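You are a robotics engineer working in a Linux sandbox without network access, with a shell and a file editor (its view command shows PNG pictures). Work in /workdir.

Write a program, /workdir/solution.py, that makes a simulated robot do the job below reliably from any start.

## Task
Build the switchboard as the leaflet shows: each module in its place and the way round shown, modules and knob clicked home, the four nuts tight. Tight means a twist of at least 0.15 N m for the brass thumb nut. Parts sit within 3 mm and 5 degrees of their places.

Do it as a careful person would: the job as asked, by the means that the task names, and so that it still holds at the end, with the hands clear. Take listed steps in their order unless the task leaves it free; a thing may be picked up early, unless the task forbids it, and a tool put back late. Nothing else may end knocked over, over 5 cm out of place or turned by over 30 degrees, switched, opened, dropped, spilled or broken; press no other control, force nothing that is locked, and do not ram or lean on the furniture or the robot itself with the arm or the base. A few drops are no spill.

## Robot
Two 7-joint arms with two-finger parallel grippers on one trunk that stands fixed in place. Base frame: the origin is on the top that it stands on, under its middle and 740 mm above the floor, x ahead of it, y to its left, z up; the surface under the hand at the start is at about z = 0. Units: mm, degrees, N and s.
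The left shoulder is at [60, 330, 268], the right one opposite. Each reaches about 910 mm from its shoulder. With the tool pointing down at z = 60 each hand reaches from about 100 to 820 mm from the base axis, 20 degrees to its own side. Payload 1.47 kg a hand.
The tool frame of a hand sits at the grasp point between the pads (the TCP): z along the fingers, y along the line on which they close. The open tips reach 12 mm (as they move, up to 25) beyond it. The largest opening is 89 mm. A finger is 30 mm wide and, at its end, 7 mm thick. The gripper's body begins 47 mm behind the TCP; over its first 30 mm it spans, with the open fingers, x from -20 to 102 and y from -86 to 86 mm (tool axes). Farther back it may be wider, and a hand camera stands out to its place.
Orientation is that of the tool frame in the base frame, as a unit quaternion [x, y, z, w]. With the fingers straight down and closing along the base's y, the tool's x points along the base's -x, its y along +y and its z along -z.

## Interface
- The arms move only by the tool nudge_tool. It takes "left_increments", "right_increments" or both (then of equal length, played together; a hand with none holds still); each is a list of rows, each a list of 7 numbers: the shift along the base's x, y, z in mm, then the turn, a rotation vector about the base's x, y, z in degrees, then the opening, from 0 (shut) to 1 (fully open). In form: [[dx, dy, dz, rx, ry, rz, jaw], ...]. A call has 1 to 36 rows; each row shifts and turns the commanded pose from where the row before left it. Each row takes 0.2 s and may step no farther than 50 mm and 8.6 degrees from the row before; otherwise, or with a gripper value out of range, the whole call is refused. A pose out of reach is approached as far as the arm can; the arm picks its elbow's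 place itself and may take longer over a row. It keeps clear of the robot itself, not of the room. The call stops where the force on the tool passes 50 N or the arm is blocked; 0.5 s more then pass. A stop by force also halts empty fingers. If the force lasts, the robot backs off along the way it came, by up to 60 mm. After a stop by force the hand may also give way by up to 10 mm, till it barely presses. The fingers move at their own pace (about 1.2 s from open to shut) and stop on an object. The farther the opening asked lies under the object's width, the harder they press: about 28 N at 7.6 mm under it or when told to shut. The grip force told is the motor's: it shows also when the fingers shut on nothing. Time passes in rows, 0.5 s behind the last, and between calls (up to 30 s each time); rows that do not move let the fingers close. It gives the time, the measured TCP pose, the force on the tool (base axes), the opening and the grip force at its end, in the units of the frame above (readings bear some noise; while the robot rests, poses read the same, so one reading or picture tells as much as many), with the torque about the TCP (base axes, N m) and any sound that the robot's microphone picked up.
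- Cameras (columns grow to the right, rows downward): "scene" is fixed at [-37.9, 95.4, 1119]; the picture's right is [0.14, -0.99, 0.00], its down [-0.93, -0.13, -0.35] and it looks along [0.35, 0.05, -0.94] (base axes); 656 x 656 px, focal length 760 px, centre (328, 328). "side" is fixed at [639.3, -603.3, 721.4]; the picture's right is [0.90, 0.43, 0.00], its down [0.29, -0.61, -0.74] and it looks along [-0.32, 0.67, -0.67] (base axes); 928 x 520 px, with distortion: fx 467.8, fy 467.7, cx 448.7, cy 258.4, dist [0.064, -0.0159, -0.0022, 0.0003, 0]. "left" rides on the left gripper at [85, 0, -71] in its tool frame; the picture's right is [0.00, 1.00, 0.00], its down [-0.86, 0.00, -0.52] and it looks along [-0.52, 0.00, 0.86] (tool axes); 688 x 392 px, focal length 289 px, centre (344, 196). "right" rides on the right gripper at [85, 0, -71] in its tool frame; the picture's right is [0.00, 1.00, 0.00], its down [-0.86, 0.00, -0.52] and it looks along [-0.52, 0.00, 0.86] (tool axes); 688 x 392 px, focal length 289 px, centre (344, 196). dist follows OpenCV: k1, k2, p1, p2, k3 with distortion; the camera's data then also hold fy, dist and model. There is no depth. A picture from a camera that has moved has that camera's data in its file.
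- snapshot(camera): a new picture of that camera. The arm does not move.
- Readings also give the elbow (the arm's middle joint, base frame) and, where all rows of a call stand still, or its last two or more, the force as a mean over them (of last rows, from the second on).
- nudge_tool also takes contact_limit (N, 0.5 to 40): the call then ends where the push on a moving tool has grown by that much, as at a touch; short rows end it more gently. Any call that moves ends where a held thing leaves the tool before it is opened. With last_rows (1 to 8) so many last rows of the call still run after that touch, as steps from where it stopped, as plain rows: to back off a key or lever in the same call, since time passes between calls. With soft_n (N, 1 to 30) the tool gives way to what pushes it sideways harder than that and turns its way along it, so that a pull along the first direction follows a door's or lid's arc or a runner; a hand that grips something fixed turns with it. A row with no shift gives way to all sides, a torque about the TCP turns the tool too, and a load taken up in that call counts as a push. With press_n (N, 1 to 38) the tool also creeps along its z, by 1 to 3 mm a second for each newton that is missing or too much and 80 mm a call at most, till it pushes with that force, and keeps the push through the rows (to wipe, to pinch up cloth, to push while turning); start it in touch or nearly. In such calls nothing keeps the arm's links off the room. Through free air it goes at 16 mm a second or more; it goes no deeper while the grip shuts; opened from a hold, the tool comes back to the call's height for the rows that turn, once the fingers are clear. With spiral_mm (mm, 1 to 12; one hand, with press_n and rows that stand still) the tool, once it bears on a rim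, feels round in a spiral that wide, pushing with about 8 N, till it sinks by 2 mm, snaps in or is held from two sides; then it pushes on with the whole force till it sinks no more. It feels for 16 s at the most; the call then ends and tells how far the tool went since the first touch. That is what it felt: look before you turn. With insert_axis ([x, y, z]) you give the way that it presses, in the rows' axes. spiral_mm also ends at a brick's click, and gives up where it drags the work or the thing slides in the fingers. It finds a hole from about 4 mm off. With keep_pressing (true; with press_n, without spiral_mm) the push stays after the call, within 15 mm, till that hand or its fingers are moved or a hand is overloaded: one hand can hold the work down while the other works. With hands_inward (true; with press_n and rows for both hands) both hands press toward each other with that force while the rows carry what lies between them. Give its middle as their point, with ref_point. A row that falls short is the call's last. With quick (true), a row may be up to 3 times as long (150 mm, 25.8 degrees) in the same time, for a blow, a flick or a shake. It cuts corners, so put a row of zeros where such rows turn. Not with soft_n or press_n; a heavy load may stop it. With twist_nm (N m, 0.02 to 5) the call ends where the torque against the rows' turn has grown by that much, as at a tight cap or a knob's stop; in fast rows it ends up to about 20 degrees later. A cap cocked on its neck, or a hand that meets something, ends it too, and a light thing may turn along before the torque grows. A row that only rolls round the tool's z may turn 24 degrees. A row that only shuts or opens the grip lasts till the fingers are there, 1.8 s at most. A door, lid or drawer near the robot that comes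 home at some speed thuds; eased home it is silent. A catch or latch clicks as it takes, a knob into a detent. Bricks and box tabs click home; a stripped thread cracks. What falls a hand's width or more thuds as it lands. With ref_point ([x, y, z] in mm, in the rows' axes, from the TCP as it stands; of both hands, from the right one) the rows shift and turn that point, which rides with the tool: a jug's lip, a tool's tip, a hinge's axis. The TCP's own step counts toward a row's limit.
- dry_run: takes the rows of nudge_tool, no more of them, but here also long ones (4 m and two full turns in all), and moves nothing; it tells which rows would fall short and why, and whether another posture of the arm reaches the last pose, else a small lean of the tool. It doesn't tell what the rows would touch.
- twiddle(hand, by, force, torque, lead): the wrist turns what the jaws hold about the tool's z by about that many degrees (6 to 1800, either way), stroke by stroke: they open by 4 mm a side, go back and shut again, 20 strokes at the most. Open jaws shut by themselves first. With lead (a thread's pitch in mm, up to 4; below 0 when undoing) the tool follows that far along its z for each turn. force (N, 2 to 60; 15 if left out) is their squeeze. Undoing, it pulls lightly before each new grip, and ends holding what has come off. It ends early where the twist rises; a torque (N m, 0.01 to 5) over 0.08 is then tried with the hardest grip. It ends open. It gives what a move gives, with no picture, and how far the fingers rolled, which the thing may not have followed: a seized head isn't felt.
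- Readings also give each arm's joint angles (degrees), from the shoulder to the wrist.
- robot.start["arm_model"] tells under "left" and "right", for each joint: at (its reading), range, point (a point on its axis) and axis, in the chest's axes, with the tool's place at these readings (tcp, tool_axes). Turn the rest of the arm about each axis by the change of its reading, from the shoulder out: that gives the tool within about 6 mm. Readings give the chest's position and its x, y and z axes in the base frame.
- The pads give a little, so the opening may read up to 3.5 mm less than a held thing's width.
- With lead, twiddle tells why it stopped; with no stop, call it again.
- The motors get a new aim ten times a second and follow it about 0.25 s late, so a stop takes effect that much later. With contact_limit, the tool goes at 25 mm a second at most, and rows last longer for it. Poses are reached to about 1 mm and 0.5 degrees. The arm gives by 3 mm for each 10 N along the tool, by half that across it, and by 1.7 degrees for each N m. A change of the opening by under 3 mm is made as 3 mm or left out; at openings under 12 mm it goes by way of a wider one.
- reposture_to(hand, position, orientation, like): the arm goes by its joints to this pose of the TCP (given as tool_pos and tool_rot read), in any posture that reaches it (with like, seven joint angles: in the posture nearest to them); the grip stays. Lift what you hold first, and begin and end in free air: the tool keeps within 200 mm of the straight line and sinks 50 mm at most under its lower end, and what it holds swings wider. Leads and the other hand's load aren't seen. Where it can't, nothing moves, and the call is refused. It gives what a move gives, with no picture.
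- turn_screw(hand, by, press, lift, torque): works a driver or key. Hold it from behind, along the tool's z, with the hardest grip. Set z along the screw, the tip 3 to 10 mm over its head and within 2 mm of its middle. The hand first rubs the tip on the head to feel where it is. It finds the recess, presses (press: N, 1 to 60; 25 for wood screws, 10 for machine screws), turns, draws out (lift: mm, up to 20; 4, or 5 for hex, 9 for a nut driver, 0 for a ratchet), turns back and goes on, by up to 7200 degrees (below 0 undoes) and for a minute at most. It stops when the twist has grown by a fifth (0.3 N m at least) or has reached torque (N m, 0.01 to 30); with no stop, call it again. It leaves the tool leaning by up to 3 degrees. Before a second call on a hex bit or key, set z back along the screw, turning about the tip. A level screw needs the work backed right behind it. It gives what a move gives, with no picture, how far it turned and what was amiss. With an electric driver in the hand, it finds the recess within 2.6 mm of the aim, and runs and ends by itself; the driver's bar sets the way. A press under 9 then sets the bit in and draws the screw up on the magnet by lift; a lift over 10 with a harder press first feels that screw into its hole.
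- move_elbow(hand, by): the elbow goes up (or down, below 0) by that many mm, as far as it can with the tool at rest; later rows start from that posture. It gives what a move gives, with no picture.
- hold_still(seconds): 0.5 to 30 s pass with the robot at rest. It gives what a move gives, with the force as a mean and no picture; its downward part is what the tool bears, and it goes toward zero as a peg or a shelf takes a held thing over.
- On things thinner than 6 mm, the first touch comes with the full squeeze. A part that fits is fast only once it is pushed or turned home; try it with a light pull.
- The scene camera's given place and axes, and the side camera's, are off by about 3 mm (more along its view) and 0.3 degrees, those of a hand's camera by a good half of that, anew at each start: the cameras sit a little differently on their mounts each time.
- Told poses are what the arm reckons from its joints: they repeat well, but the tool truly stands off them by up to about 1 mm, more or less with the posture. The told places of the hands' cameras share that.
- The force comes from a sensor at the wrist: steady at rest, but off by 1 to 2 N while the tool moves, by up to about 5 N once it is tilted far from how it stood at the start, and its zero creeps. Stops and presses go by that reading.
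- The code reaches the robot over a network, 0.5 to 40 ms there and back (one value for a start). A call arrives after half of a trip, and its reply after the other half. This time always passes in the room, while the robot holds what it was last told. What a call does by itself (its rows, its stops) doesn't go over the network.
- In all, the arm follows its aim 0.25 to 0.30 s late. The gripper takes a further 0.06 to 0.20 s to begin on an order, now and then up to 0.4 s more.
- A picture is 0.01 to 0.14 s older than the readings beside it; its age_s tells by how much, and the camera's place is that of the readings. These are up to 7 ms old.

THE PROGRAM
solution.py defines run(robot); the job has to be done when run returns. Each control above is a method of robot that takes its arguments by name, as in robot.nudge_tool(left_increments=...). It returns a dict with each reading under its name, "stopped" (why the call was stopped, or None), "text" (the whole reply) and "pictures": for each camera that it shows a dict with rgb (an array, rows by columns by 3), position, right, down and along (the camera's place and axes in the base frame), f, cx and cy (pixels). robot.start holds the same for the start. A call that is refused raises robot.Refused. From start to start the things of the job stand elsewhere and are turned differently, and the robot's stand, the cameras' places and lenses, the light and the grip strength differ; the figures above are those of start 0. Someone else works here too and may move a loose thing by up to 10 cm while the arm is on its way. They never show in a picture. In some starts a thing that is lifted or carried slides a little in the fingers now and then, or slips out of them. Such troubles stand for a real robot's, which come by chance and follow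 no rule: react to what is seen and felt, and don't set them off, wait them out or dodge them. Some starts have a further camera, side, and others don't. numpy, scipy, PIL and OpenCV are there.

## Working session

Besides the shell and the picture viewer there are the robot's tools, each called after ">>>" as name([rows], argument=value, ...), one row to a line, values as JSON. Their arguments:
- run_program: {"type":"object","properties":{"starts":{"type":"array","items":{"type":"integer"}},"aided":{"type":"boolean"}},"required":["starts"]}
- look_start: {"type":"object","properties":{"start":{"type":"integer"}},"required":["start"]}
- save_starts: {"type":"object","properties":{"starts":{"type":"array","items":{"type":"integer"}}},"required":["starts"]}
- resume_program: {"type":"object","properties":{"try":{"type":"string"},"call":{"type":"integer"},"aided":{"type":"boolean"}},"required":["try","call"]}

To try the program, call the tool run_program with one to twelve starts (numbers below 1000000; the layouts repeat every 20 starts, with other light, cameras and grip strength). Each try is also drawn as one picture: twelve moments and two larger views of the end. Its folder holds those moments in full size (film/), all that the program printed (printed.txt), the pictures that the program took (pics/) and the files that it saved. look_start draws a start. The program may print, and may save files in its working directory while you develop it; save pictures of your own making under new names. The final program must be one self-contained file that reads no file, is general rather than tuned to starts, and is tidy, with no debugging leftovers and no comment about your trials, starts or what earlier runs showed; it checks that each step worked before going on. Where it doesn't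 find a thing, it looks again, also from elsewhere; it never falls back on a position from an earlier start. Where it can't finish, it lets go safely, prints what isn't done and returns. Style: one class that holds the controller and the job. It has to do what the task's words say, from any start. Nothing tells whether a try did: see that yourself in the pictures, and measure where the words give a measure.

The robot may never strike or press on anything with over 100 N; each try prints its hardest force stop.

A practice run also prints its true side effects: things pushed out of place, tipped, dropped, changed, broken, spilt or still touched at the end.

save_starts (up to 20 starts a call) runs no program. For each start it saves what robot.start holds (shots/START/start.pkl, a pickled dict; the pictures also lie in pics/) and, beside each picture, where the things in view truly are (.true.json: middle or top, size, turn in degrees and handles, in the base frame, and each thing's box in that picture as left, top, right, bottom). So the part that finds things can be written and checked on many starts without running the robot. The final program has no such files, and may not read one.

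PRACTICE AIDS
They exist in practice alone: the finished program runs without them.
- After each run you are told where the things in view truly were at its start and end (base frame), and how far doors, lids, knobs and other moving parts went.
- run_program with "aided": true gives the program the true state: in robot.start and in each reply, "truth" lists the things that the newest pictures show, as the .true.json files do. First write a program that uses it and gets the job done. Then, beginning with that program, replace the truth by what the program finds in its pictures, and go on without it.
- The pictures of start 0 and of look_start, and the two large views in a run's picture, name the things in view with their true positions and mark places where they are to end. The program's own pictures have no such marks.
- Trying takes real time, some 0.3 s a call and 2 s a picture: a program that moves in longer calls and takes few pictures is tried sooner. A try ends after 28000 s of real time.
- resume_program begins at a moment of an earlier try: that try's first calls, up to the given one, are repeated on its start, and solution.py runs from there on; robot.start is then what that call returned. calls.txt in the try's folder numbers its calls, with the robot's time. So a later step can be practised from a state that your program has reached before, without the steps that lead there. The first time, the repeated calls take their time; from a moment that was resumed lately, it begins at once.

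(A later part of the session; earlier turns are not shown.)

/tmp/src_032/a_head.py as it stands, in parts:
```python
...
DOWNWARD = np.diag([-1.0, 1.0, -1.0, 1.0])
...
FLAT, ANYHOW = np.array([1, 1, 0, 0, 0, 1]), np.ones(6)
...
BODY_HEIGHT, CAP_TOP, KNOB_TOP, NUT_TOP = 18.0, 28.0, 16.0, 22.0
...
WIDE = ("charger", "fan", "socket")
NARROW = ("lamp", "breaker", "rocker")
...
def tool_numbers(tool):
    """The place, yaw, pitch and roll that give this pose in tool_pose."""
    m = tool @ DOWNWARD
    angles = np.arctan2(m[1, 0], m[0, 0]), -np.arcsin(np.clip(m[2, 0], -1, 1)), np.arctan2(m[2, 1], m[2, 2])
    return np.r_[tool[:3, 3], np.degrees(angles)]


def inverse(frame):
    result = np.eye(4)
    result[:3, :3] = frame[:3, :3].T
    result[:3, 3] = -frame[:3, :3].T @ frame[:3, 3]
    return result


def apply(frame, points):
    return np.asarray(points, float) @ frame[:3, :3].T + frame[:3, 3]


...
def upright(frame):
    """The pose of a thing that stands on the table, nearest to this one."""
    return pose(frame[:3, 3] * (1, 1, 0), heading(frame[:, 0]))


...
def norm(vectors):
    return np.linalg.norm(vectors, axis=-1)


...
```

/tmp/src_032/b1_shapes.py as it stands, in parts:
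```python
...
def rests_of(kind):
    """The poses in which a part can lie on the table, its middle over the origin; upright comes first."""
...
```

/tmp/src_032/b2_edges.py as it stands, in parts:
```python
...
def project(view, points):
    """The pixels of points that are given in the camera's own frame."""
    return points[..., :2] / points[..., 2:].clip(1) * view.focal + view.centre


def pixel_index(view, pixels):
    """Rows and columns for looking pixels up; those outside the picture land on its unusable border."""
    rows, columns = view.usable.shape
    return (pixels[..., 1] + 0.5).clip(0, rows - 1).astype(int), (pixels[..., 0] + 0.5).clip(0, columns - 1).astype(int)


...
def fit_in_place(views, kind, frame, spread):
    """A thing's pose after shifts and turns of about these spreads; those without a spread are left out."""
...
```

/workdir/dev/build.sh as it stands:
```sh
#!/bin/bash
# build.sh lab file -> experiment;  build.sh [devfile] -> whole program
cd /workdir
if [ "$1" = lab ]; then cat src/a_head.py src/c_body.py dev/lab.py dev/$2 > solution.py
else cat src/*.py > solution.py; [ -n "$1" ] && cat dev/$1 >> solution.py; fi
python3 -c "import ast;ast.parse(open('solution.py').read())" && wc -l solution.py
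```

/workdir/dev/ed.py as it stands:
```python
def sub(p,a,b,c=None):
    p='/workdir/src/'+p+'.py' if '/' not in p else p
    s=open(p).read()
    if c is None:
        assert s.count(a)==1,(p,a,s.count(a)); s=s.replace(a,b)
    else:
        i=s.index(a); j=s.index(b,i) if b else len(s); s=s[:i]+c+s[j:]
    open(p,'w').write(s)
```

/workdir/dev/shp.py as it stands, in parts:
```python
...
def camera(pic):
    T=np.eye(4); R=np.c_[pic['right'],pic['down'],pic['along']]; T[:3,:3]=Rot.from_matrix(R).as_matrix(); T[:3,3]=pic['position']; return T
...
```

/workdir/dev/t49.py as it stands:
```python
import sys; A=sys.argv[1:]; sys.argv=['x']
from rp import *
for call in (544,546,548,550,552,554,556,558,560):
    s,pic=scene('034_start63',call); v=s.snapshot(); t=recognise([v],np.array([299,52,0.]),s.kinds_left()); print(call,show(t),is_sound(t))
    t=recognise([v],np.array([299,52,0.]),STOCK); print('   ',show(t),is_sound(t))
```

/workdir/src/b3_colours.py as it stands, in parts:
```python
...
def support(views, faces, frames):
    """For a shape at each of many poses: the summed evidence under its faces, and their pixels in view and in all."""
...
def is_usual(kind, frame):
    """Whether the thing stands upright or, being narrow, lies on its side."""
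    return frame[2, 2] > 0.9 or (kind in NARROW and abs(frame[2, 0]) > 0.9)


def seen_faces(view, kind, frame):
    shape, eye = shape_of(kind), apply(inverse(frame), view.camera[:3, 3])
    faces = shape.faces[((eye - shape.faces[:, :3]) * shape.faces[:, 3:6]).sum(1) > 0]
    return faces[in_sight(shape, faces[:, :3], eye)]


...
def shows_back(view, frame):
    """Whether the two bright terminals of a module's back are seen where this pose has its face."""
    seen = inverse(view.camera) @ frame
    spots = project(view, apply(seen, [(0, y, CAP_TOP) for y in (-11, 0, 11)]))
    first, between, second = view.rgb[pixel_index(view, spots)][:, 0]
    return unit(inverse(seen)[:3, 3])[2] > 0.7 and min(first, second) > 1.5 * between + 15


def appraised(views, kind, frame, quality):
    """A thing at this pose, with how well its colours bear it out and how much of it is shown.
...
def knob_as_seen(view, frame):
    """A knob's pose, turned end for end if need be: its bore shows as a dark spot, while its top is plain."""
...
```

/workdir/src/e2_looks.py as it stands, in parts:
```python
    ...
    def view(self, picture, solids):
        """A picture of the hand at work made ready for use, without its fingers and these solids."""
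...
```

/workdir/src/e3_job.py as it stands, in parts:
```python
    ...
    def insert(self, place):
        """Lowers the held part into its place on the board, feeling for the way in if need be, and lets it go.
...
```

```bash
cd /workdir/dev; python - <<'EOF'
from ed import sub
sub('b3_colours','''def shows_back(view, frame):''','''def knob_as_seen(''','''def appraised(views, kind, frame, quality):
    """A thing at this pose, with how well its colours bear it out and how much of it is shown.

    Unusual poses score less, but for those of the round parts, which then show more edges, some of them faint.
    """
    evidence, shown, whole = sum(support([view], seen_faces(view, kind, frame), frame[None])[:, 0] for view in views)
    prior = 1 if is_usual(kind, frame) else {"nut": 1.8, "knob": 1}.get(kind, 0.65)
    return Record(kind=kind, frame=frame, quality=quality, match=evidence / (shown + 1), score=evidence * quality ** 2 * prior,
                  shown=shown / (whole + 1), pixels=shown, seen_from=min(norm(view.camera[:3, 3] - frame[:3, 3]) for view in views))


def shows_terminals(view, frame):
    """Whether the two bright terminals of a module's back are seen where this pose has its face."""
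    spots = project(view, apply(inverse(view.camera) @ frame, [(0, y, CAP_TOP) for y in (-11, 0, 11)]))
    first, between, second = view.rgb[pixel_index(view, spots)][:, 0]
    return min(first, second) > 1.5 * between + 15 and view.usable[pixel_index(view, spots)].all()


''')
sub('b3_colours','''    frame, quality = fit_in_place(views, kind, frame, np.repeat([shift, turn], 3) * freedom)
''','''    """A thing fitted near this pose, and turned over if it shows its other end."""
    frame, quality = fit_in_place(views, kind, frame, np.repeat([shift, turn], 3) * freedom)
    if kind in WIDE + NARROW and kind != "fan" and np.allclose(frame, upright(frame)) and shows_terminals(views[0], frame):
        frame, quality = fit_in_place(views, kind, frame @ rests_of(kind)[2], 5 * FLAT)
''')
EOF
OMP_NUM_THREADS=1 python t49.py; python - <<'EOF'
import sys; sys.path.insert(0,'/workdir/dev')
from sol import *
for k in WIDE+NARROW: print(k,[tool_numbers(r@DOWNWARD).round(1) for r in rests_of(k)[:3]])
EOF
```

```text
544 rocker [ 297.8   53.3   30.4  -93.2   -0.  -176. ] q 0.52 m 0.63 shown 1.00 from 250 True
    rocker [ 297.8   53.3   30.4  -93.2   -0.  -176. ] q 0.52 m 0.63 shown 1.00 from 250 True
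546 rocker [ 297.6   52.9   30.4  -88.9   -0.  -176. ] q 0.44 m 0.62 shown 1.00 from 191 True
    rocker [ 297.6   53.    30.4  -89.    -0.  -176. ] q 0.44 m 0.62 shown 1.00 from 191 True
548 rocker [ 298.    52.8   30.4  -89.3   -0.  -176. ] q 0.57 m 0.76 shown 1.00 from 258 True
    breaker [301.4  53.5   0.   91.3  -0.    0. ] q 0.50 m 0.61 shown 1.00 from 287 True
550 rocker [ 298.    53.3   30.4  -89.2   -0.  -176. ] q 0.51 m 0.67 shown 1.00 from 198 True
    rocker [ 298.    53.3   30.4  -89.2   -0.  -176. ] q 0.51 m 0.67 shown 1.00 from 198 True
552 rocker [ 297.9   53.3   30.4  -89.1   -0.  -176. ] q 0.40 m 0.69 shown 1.00 from 182 True
    breaker [298.   67.7   9.   91.4 -83.7   0. ] q 0.29 m 0.51 shown 1.00 from 207 False
554 rocker [ 297.6   53.    30.4  -89.1   -0.  -176. ] q 0.70 m 0.66 shown 1.00 from 256 True
    rocker [ 297.6   53.    30.4  -89.    -0.  -176. ] q 0.70 m 0.67 shown 1.00 from 256 True
556 rocker [ 297.7   52.2   30.4  -88.8   -0.  -176. ] q 0.50 m 0.78 shown 1.00 from 257 True
    breaker [301.4  54.9   0.   91.2  -0.    0. ] q 0.50 m 0.48 shown 1.00 from 286 True
558 rocker [ 297.9   54.    30.4  -88.7   -0.  -176. ] q 0.53 m 0.72 shown 1.00 from 257 True
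    rocker [ 296.7   53.9   32.6  -88.7   -0.  -165.7] q 0.56 m 0.65 shown 1.00 from 255 True
560 rocker [ 297.    52.7   30.4  -89.2   -0.  -176. ] q 0.49 m 0.73 shown 1.00 from 256 True
    breaker [297.5  66.5   9.  -88.1  83.7  -0. ] q 0.42 m 0.46 shown 1.00 from 280 False
charger [array([ 0.,  0.,  0.,  0., -0.,  0.]), array([ 15.9,   0. ,  20.1,   0. , -83.7,   0. ]), array([ -0.,   0.,  28., 180.,   0., 180.])]
fan [array([ 0.,  0.,  0.,  0., -0.,  0.]), array([ 15.9,   0. ,  20.1,   0. , -83.7,   0. ]), array([ -0.,   0.,  37., 180.,   0., 180.])]
socket [array([ 0.,  0.,  0.,  0., -0.,  0.]), array([ 15.9,   0. ,  20.1,   0. , -83.7,   0. ]), array([ -0.,   0.,  28., 180.,   0., 180.])]
lamp [array([ 0.,  0.,  0.,  0., -0.,  0.]), array([ 15.9,   0. ,   9. ,   0. , -83.7,   0. ]), array([ -0.,   0.,  32., 180.,   0., 180.])]
breaker [array([ 0.,  0.,  0.,  0., -0.,  0.]), array([ 15.9,   0. ,   9. ,   0. , -83.7,   0. ]), array([   0. ,   -4. ,   32.6,    0. ,   -0. , -165.7])]
rocker [array([ 0.,  0.,  0.,  0., -0.,  0.]), array([ 15.9,   0. ,   9. ,   0. , -83.7,   0. ]), array([   0. ,   -1.1,   30.4,    0. ,   -0. , -176. ])]
```

```bash
cd /workdir/dev; ./build.sh; cd ..; awk '{ if (length($0)>120) c++; if (length($0)>130) d++ } END {print c, d}' solution.py; awk 'length($0)>120 {print FILENAME":"FNR": "length($0)}' src/*.py | awk -F: '{print $1}' | uniq -c; cat dev/spy.sh; cat dev/spy.py | head -150; python -m pyflakes solution.py 2>&1 | head; python -m black --version; python -m pycodestyle --version
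```

```text
1975 solution.py
61 17
      3 src/b1_shapes.py
      5 src/b2_edges.py
     11 src/b3_colours.py
      8 src/c_body.py
      4 src/e1_moves.py
     12 src/e2_looks.py
     18 src/e3_job.py
#!/bin/bash
# spy.sh [STOP_AFTER] [resume state file]
cd /workdir; dev/build.sh spy.py
[ -n "$1" ] && sed -i "s/^STOP_AFTER = None/STOP_AFTER = $1/" solution.py
[ -n "$2" ] && sed -i "s#^RESUME = None#RESUME = '$2'#" solution.py
true


# ======== development only
import pickle, time, traceback, os, json
RESUME = None
STOP_AFTER = None
NAMES={'wooden':0,'module':'grid','cover':'cover','rocker':'rocker','five-pin':'socket','trip':'breaker','fan':'fan','pilot':'lamp','charging':'charger','regulator':'knob'}
LOOKS={}
LOG=open('log.txt','w')
def F(a,n=1): return ' '.join(f'{v:.{n}f}' for v in np.ravel(a))
def log(*a): print(*a,file=LOG,flush=True)
class Wrap:
    def __init__(s,r): s.r=r; s.n=0; s.start=r.start; s.Refused=r.Refused; s.truth=r.start.get('truth'); s.clock=0
    def __getattr__(s,name):
        def call(**k):
            try: out=getattr(s.r,name)(**k)
            except s.r.Refused as e:
                s.n+=1; log(f'  #{s.n} {name} REFUSED {e}'); raise
            s.n+=1; s.clock=out.get('clock',s.clock)
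            if out.get('truth'): s.truth=out['truth']
            if name=='snapshot': log(f'  #{s.n} snapshot'); return out
            h=k.get('hand') or ('left' if 'left_increments' in k else 'right')
            T=pose(out[h+'_tool_pos']); T[:3,:3]=Rotation.from_quat(out[h+'_tool_rot']).as_matrix()
            opts={a:b for a,b in k.items() if a not in('hand','position','like','orientation') and 'incr' not in a}
            log(f"  #{s.n} {s.clock:.0f}s {name[:5]} {h[0]} {F(tool_numbers(T))} F {F(out[h+'_contact_force'])} T {F(out[h+'_ft_torque'],2)} w {out[h+'_width']} g {out[h+'_gripper_force']}",
                opts or '', out['stopped'] or '', out.get('heard') or '', out.get('fingers rolled') or '')
            return out
        return call
class Spy(Switchboard):
    def err(s,kind,frame):
        tr=s.robot.truth
        if not tr: return ''
        tr=tr['things'] if isinstance(tr,dict) else tr
        k=0 if isinstance(kind,int) else kind
        P=shape_of(k).corners; c=apply(frame,(P.min(0)+P.max(0))/2)
        ts=[t for t in tr if NAMES.get(t['name'].split()[0])==k]
        if not ts: return 'no truth'
        t=min(ts,key=lambda t:norm(np.array(t['centre'])-c))
        return f"err {F(c-t['centre'])} yaw {wrap(heading(frame[:,0])-t['yaw']):.1f} tilt {t['tilt']}"
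    def tell(s,t): log(f"    {t.kind} at {F(tool_numbers(t.frame@DOWNWARD))} q {t.quality:.2f} m {getattr(t,'match',0):.2f} from {t.seen_from:.0f} {s.err(t.kind,t.frame)}")
    def survey(s,h):
        if RESUME:
            st=pickle.load(open(RESUME,'rb')); vars(s).update({**dict(level_board=None,doubts=0,jolted=True,to_do=list(STEPS[st['board'].kind:])),**st}); s.arm=s.arms[s.hand]; s.arm.aim=s.tool(); return True
        super().survey(h)
        for t in [s.leaflet,s.board]+s.loose: s.tell(t)
        for h,a in s.arms.items(): log('mount',h,F(difference(np.eye(4),a.mount),2))
        log('table',F(s.table)); return True
    def state(s): return {k:v for k,v in vars(s).items() if k not in('robot','readings','arm','first_yaws')}
    def look(s,wanted=None,measure=True):
        before={id(t):t.frame for t in s.loose+[s.board]}; old=list(s.loose)
        LOOKS[s.robot.n+1]=pickle.dumps({**s.state(),'readings':{k:v for k,v in s.readings.items() if k.startswith(HANDS)}})
        try: r=super().look(wanted,measure)
        finally:
            for t in [s.board]+s.loose:
                if before.get(id(t)) is not t.frame: s.tell(t)
            for t in old:
                if all(t is not o for o in s.loose): log('    gone',t.kind,F(t.frame[:3,3]))
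            if not measure: log('    close: m',round(s.board.match,2),'seen' if s.board.seen_from<np.inf else 'UNSEEN')
            elif s.held: log('    grip',F(difference(inverse(s.held.grasp.tool),s.held.grip)),'part z',F(s.held.grip[:3,3]),s.err(s.held.kind,s.tool()@s.held.grip))
        return r
    def do_step(s,kind,seat):
        if STOP_AFTER is not None and s.board.kind>=STOP_AFTER: raise KeyboardInterrupt
        pickle.dump(s.state(),open(f'state_{s.robot.n}.pkl','wb'))
        log(f'STEP {s.board.kind} {kind} after call {s.robot.n} cpu {time.process_time():.0f}')
        try: return super().do_step(kind,seat)
        except Exception as e: log('SETBACK',repr(e)); raise
    def dropped_in(s,k,seat):
        r=super().dropped_in(k,seat)
        if r is not None: log('  DROPPED IN')
        return r
    def inspect(s,k,place):
        log('  inspect',k,F(place,0)); f=s.fallen; super().inspect(k,place)
        if s.fallen is not f: log('  FALLEN'); s.tell(s.fallen)
    def check_modules(s):
        log('  CHECK MODULES'); r=super().check_modules(); log('  to do',[STEPS.index(t) for t in s.to_do]); return r
    def slide_board(s,c):
        log('  slide',F(difference(s.board.frame,c[-1]))); return super().slide_board(c)
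    def get_clear(s):
        try: return super().get_clear()
        except Exception as e: log('SETBACK clear',repr(e)); raise
    def pick(s,m):
        log(f"  move {m.hand} cost {m.whole_cost:.2f} {m.stage} from {F(tool_numbers(m.part.frame@m.grasp.tool),0)} to {F(tool_numbers(m.frame@m.grasp.tool),0)}"); super().pick(m)
def run(robot):
    if RESUME:
        s=Spy.__new__(Spy); s.robot=Wrap(robot); s.readings=robot.start; s.survey(None); s.held=None
    else: s=Spy(Wrap(robot))
    try: s.build()
    except KeyboardInterrupt: pass
    except Exception: print(traceback.format_exc()[-700:]); log(traceback.format_exc())
    pickle.dump(LOOKS,open('looks.pkl','wb'))
    log('END',s.faults,'cpu',time.process_time())
python3.13: No module named pyflakes
python3.13: No module named black
python3.13: No module named pycodestyle
```

```bash
cd /workdir; cp -r src /tmp/src_035a; awk 'length($0)>120 {sub(/src\//,"",FILENAME); print FILENAME":"FNR": "$0}' src/*.py
```

```text
b1_shapes.py:47:         edges += edge_rows(high[i - 1], high[i], (UP, side), spacing) + edge_rows(low[i - 1], low[i], (-UP, side), spacing)
b1_shapes.py:60:         edges += [row for i in range(len(border)) for row in edge_rows(border[i - 1], border[i], (normal, normal), spacing)]
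b1_shapes.py:132:         bars = ((250, 27.7, 0, 0), (250, 24.9, 0, 72.6), (250, 24.9, 0, -72.6), (34.5, 170, 107.8, 0), (34.5, 170, -107.8, 0))
b2_edges.py:74:         colours = colours + cv2.remap(view.rgb, at[..., 0], at[..., 1], cv2.INTER_CUBIC, borderMode=cv2.BORDER_REPLICATE) / 3
b2_edges.py:85:             moves = [project(view, apply(placing(view, values + step), points)) - pixels for step in np.diag(spread) / 100]
b2_edges.py:95:         tries = np.vstack([best, (best + random.uniform(-width, width, (900 // len(best), *best.shape)).clip(-1, 1)).reshape(-1, best.shape[1])])
b2_edges.py:118:         found = offsets[i] + ((before - after) / (before - 2 * middle + after).clip(None, -1e-6))[rows, i].clip(-1, 1) / 8
b2_edges.py:122:             step = np.linalg.solve((rates.T * weights) @ rates + np.eye(len(values)), (rates.T * weights) @ found - values / spread)
b3_colours.py:29:     mat = like_mat(features[..., :2] + features[..., 2:].clip(-0.8, 0) * np.float32([0.09, 0.04])) * (1 - dark) * (1 - glare)
b3_colours.py:124:     return Record(kind=kind, frame=frame, quality=quality, match=evidence / (shown + 1), score=evidence * quality ** 2 * prior,
b3_colours.py:125:                   shown=shown / (whole + 1), pixels=shown, seen_from=min(norm(view.camera[:3, 3] - frame[:3, 3]) for view in views))
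b3_colours.py:141:     return frame @ pose(UP * KNOB_TOP, roll=180) if abs(facing) > 0.3 and (spot < 0.77 * around) == (facing > 0) else frame
b3_colours.py:147:     if kind in WIDE + NARROW and kind != "fan" and np.allclose(frame, upright(frame)) and shows_terminals(views[0], frame):
b3_colours.py:153:     return min(thing.match, thing.quality) > 0.25 and thing.quality + thing.match / 2 > (0.66 if thing.kind in STOCK else 0.5)
b3_colours.py:160:     face = shape.faces[(shape.faces[:, 2] >= CAP_TOP) & (shape.faces[:, 5] > 0.9) & (shape.faces[:, 7] != MATERIALS.index("black"))]
b3_colours.py:161:     _, quality = align(views, outline, lambda view, v: inverse(view.camera) @ frame @ pose((*v, 0)), (0.7, 0.7), search=False)
b3_colours.py:193:     unclear = unit(views[0].camera[:3, 3] - centre(thing)) @ thing.frame[:3, 2] < 0.4 or best.kind == thing.kind == "fan"
b3_colours.py:239:     return best_of(judged(views, kind, shifted(start, middle - apply(start, middle_of(kind))), 2.5, 8, ANYHOW) for start in starts)
b3_colours.py:264:     areas = stats[1:, cv2.CC_STAT_AREA] * (apply(inverse(view.camera), places)[:, 2] / view.focal) ** 3 * view.focal / ranges
c_body.py:39:     return [block(shifted(plate, UP * -STRIP_TOP) @ pose(np.multiply(place, side)), size) for plate in plates for side in (-1, 1)
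c_body.py:72:     return min([enough] + [distance(solid, points).min() for solid, gap in zip(solids, apart) if gap < solid.radius + enough])
c_body.py:79:     knuckle = np.array([np.interp(opening, (0, 45, 55, 89), values) for values in ((52, 70, 74, 85), (-36, -48, -52, -64))])
c_body.py:147:     if joints is None or joints[3] < 18 or (joints < arm.limits[:, 0] + 2).any() or (joints > arm.limits[:, 1] - 2).any():
c_body.py:195:     Only upright ones serve for fitting it: best toward the side on which it will have no neighbour, else over its middle.
c_body.py:219:                 add(pose(yaw=side) @ pose((x, 0, z), pitch=lean), flip, width, 0.06 * rank + 0.2 * across, not (lean or across))
c_body.py:234:             bite = min(faces[between & (np.abs(y - end) < 2.5) & (side * facing > 0.85), 6].sum() for end, side in ((low, -1), (high, 1)))
c_body.py:235:             pinches.append(Record(tool=off_the_table(tips @ pose((0, (low + high) / 2, -tip_reach(opening))), opening), opening=opening,
e1_moves.py:84:         return [block(pose((8, 0, 68)), (132, 112, 136), 45), column((-10, 10), 45, 0, 1100), column(other.foot, 75, 0, 190),
e1_moves.py:85:                 column(other.foot, 125, 190, 400), *link_blocks(line), block(tool @ pose((25, 0, -75)), (160, 172, 190), 50)]
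e1_moves.py:95:         return solids + stand_blocks(self.stands) + [bounding_block(thing.kind, thing.frame) for thing in [self.board, *self.loose]
e1_moves.py:137:             return self.room(self.hand, joints, opening, obstacles, load) if forward(self.arm, joints)[0][2, 3] > 60 else -np.inf
e2_looks.py:73:             cost = sum(self.effort(hand, tool, FULL_OPENING, obstacles) for tool in tools) + out / 300 + norm(place - base) / 300
e2_looks.py:104:                 moved_to = find_large(views, thing.kind, upright(thing.frame)[:3, 3] + UP * STRIP_TOP * (thing.kind in PLATES)
e2_looks.py:112:         if now.shown > least_shown and now.seen_from < 450 and (now.match < 0.4 or now.seen_from < max(230, 0.8 * thing.seen_from)):
e2_looks.py:146:         starts = [(x, z, (2.5, 2, 3) if z else (2, 0.4, 0.6)) for x in (-5, 0, 5) for z in (0, 4, 9)] + [(0, 4, (14, 14, 21))]
e2_looks.py:148:             grip, quality = fit_in_hand(view, shape_of(held.kind), tool, shifted(held.grip @ pose(yaw=turn), (x, 0, z)), slack)
e2_looks.py:151:             fits.append((worth + 0.15 * (not z) - turn / 1200 + 0.02 * min(0, along) - 0.025 * abs(across), worth, grip))
e2_looks.py:168:             if now.pixels > 12000 and (now.seen_from < min(330, 0.85 * thing.seen_from) or now.shown > 0.5 and now.match < 0.3):
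e2_looks.py:201:             options += [(costs[a] + costs[b] + back / 35 + 0.3 * (hand != self.hand) - abs(wrap(a - b)) / 900, hand, tools[a], tools[b])
e2_looks.py:254:         found = best_of(tipped(views, kind, shifted(goal, UP * engaged * share)) for goal, share in product(goals, (0.1, 0.4, 0.7, 1)))
e2_looks.py:261:             if norm(aside) < 3 and -3 < raised < highest and norm(turn[:2]) < (15 if raised < 4 else 9) and abs(turn[2]) < 16:
e2_looks.py:278:         stations = product((200, 400, 600), np.linspace(right + 150, left - 150, 5), [0]) if self.vain_searches < 3 else ()
e2_looks.py:279:         for place in sorted([self.lost_at] * 2 + [*map(np.array, stations)], key=lambda place: norm(place - self.lost_at)):
e3_job.py:21:             frames = [stand @ pose(shift * (0.6, 1, 0)) for shift in lattice(50, 25) if norm(difference(stand, part.frame)) < 160]
e3_job.py:31:         slack = 5 if kind in PLATES else 12 if step.stage == "put" and (kind in ROUND or step.frame[2, 2] < 0.9) else 0.5
e3_job.py:40:         """Which way along the row a seat has none of these modules fitted close beside it: 0 for both ways or neither."""
e3_job.py:50:                     yield Record(stage="pick", hand=hand, grasp=grasp, frame=step.frame), grasp.cost + 0.1 * (hand != step.hand), left
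e3_job.py:84:             state = (step.hand, id(step.grasp), not step.first) if step.stage == "pick" else (step.stage, step.frame.tobytes(), not reached)
e3_job.py:94:             for new, extra, left in self.steps_after(step, part.kind, grasps, goals if step.first or not reserved else [], places):
e3_job.py:111:         """A part of this kind and the move to make with it, if any: a fallen one comes first, then the easiest to fit."""
e3_job.py:132:             if self.effort(hand, off_the_table(shifted(pinch.tool, shift), pinch.opening), pinch.opening, obstacles[hand]) < np.inf:
e3_job.py:158:             return [*stepped(self.board.frame[None], np.outer((1 / 3, 2 / 3, 1), back), np.zeros(3))[0], self.level_board]
e3_job.py:165:         courses = np.stack([stepped(self.board.frame[None], steps * share, np.zeros(3))[0] for share in (1 / 3, 2 / 3, 1)], 1)
e3_job.py:184:             tools, obstacles = [frame @ grasp.tool for frame in (self.board.frame, *course)], self.obstacles(hand, [self.board])
e3_job.py:185:             cost = max(self.effort(hand, tool, grasp.opening, obstacles) for tool in tools) + grasp.cost + 0.1 * (hand != self.hand)
e3_job.py:195:         """Looks at a thing from above and grips it, if it still lies as the move has it; returns its pose in the hand."""
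e3_job.py:255:         if not in_place or self.nudge(shifted(pinch.tool, (centre(part) - place) * (1, 1, 0)), stride=5, contact_limit=6):
e3_job.py:286:         if clearance(apply(frame, shape_of(held.kind).corners), [bounding_block(t.kind, t.frame) for t in self.loose]) < 2:
e3_job.py:378:         """Presses a module or the knob with the fingertips, astride what stands out of its face; says if it is low enough."""
e3_job.py:381:         home = self.touch(apply(self.board.frame @ seat, (aside, along, top)), {"fan": 20, "lamp": 22, "breaker": 33}.get(kind, 0))
e3_job.py:457:         gone = [(kind, *place) for kind, *place in fitted if not shows_module(views, kind, self.board.frame @ pose(place))]
```

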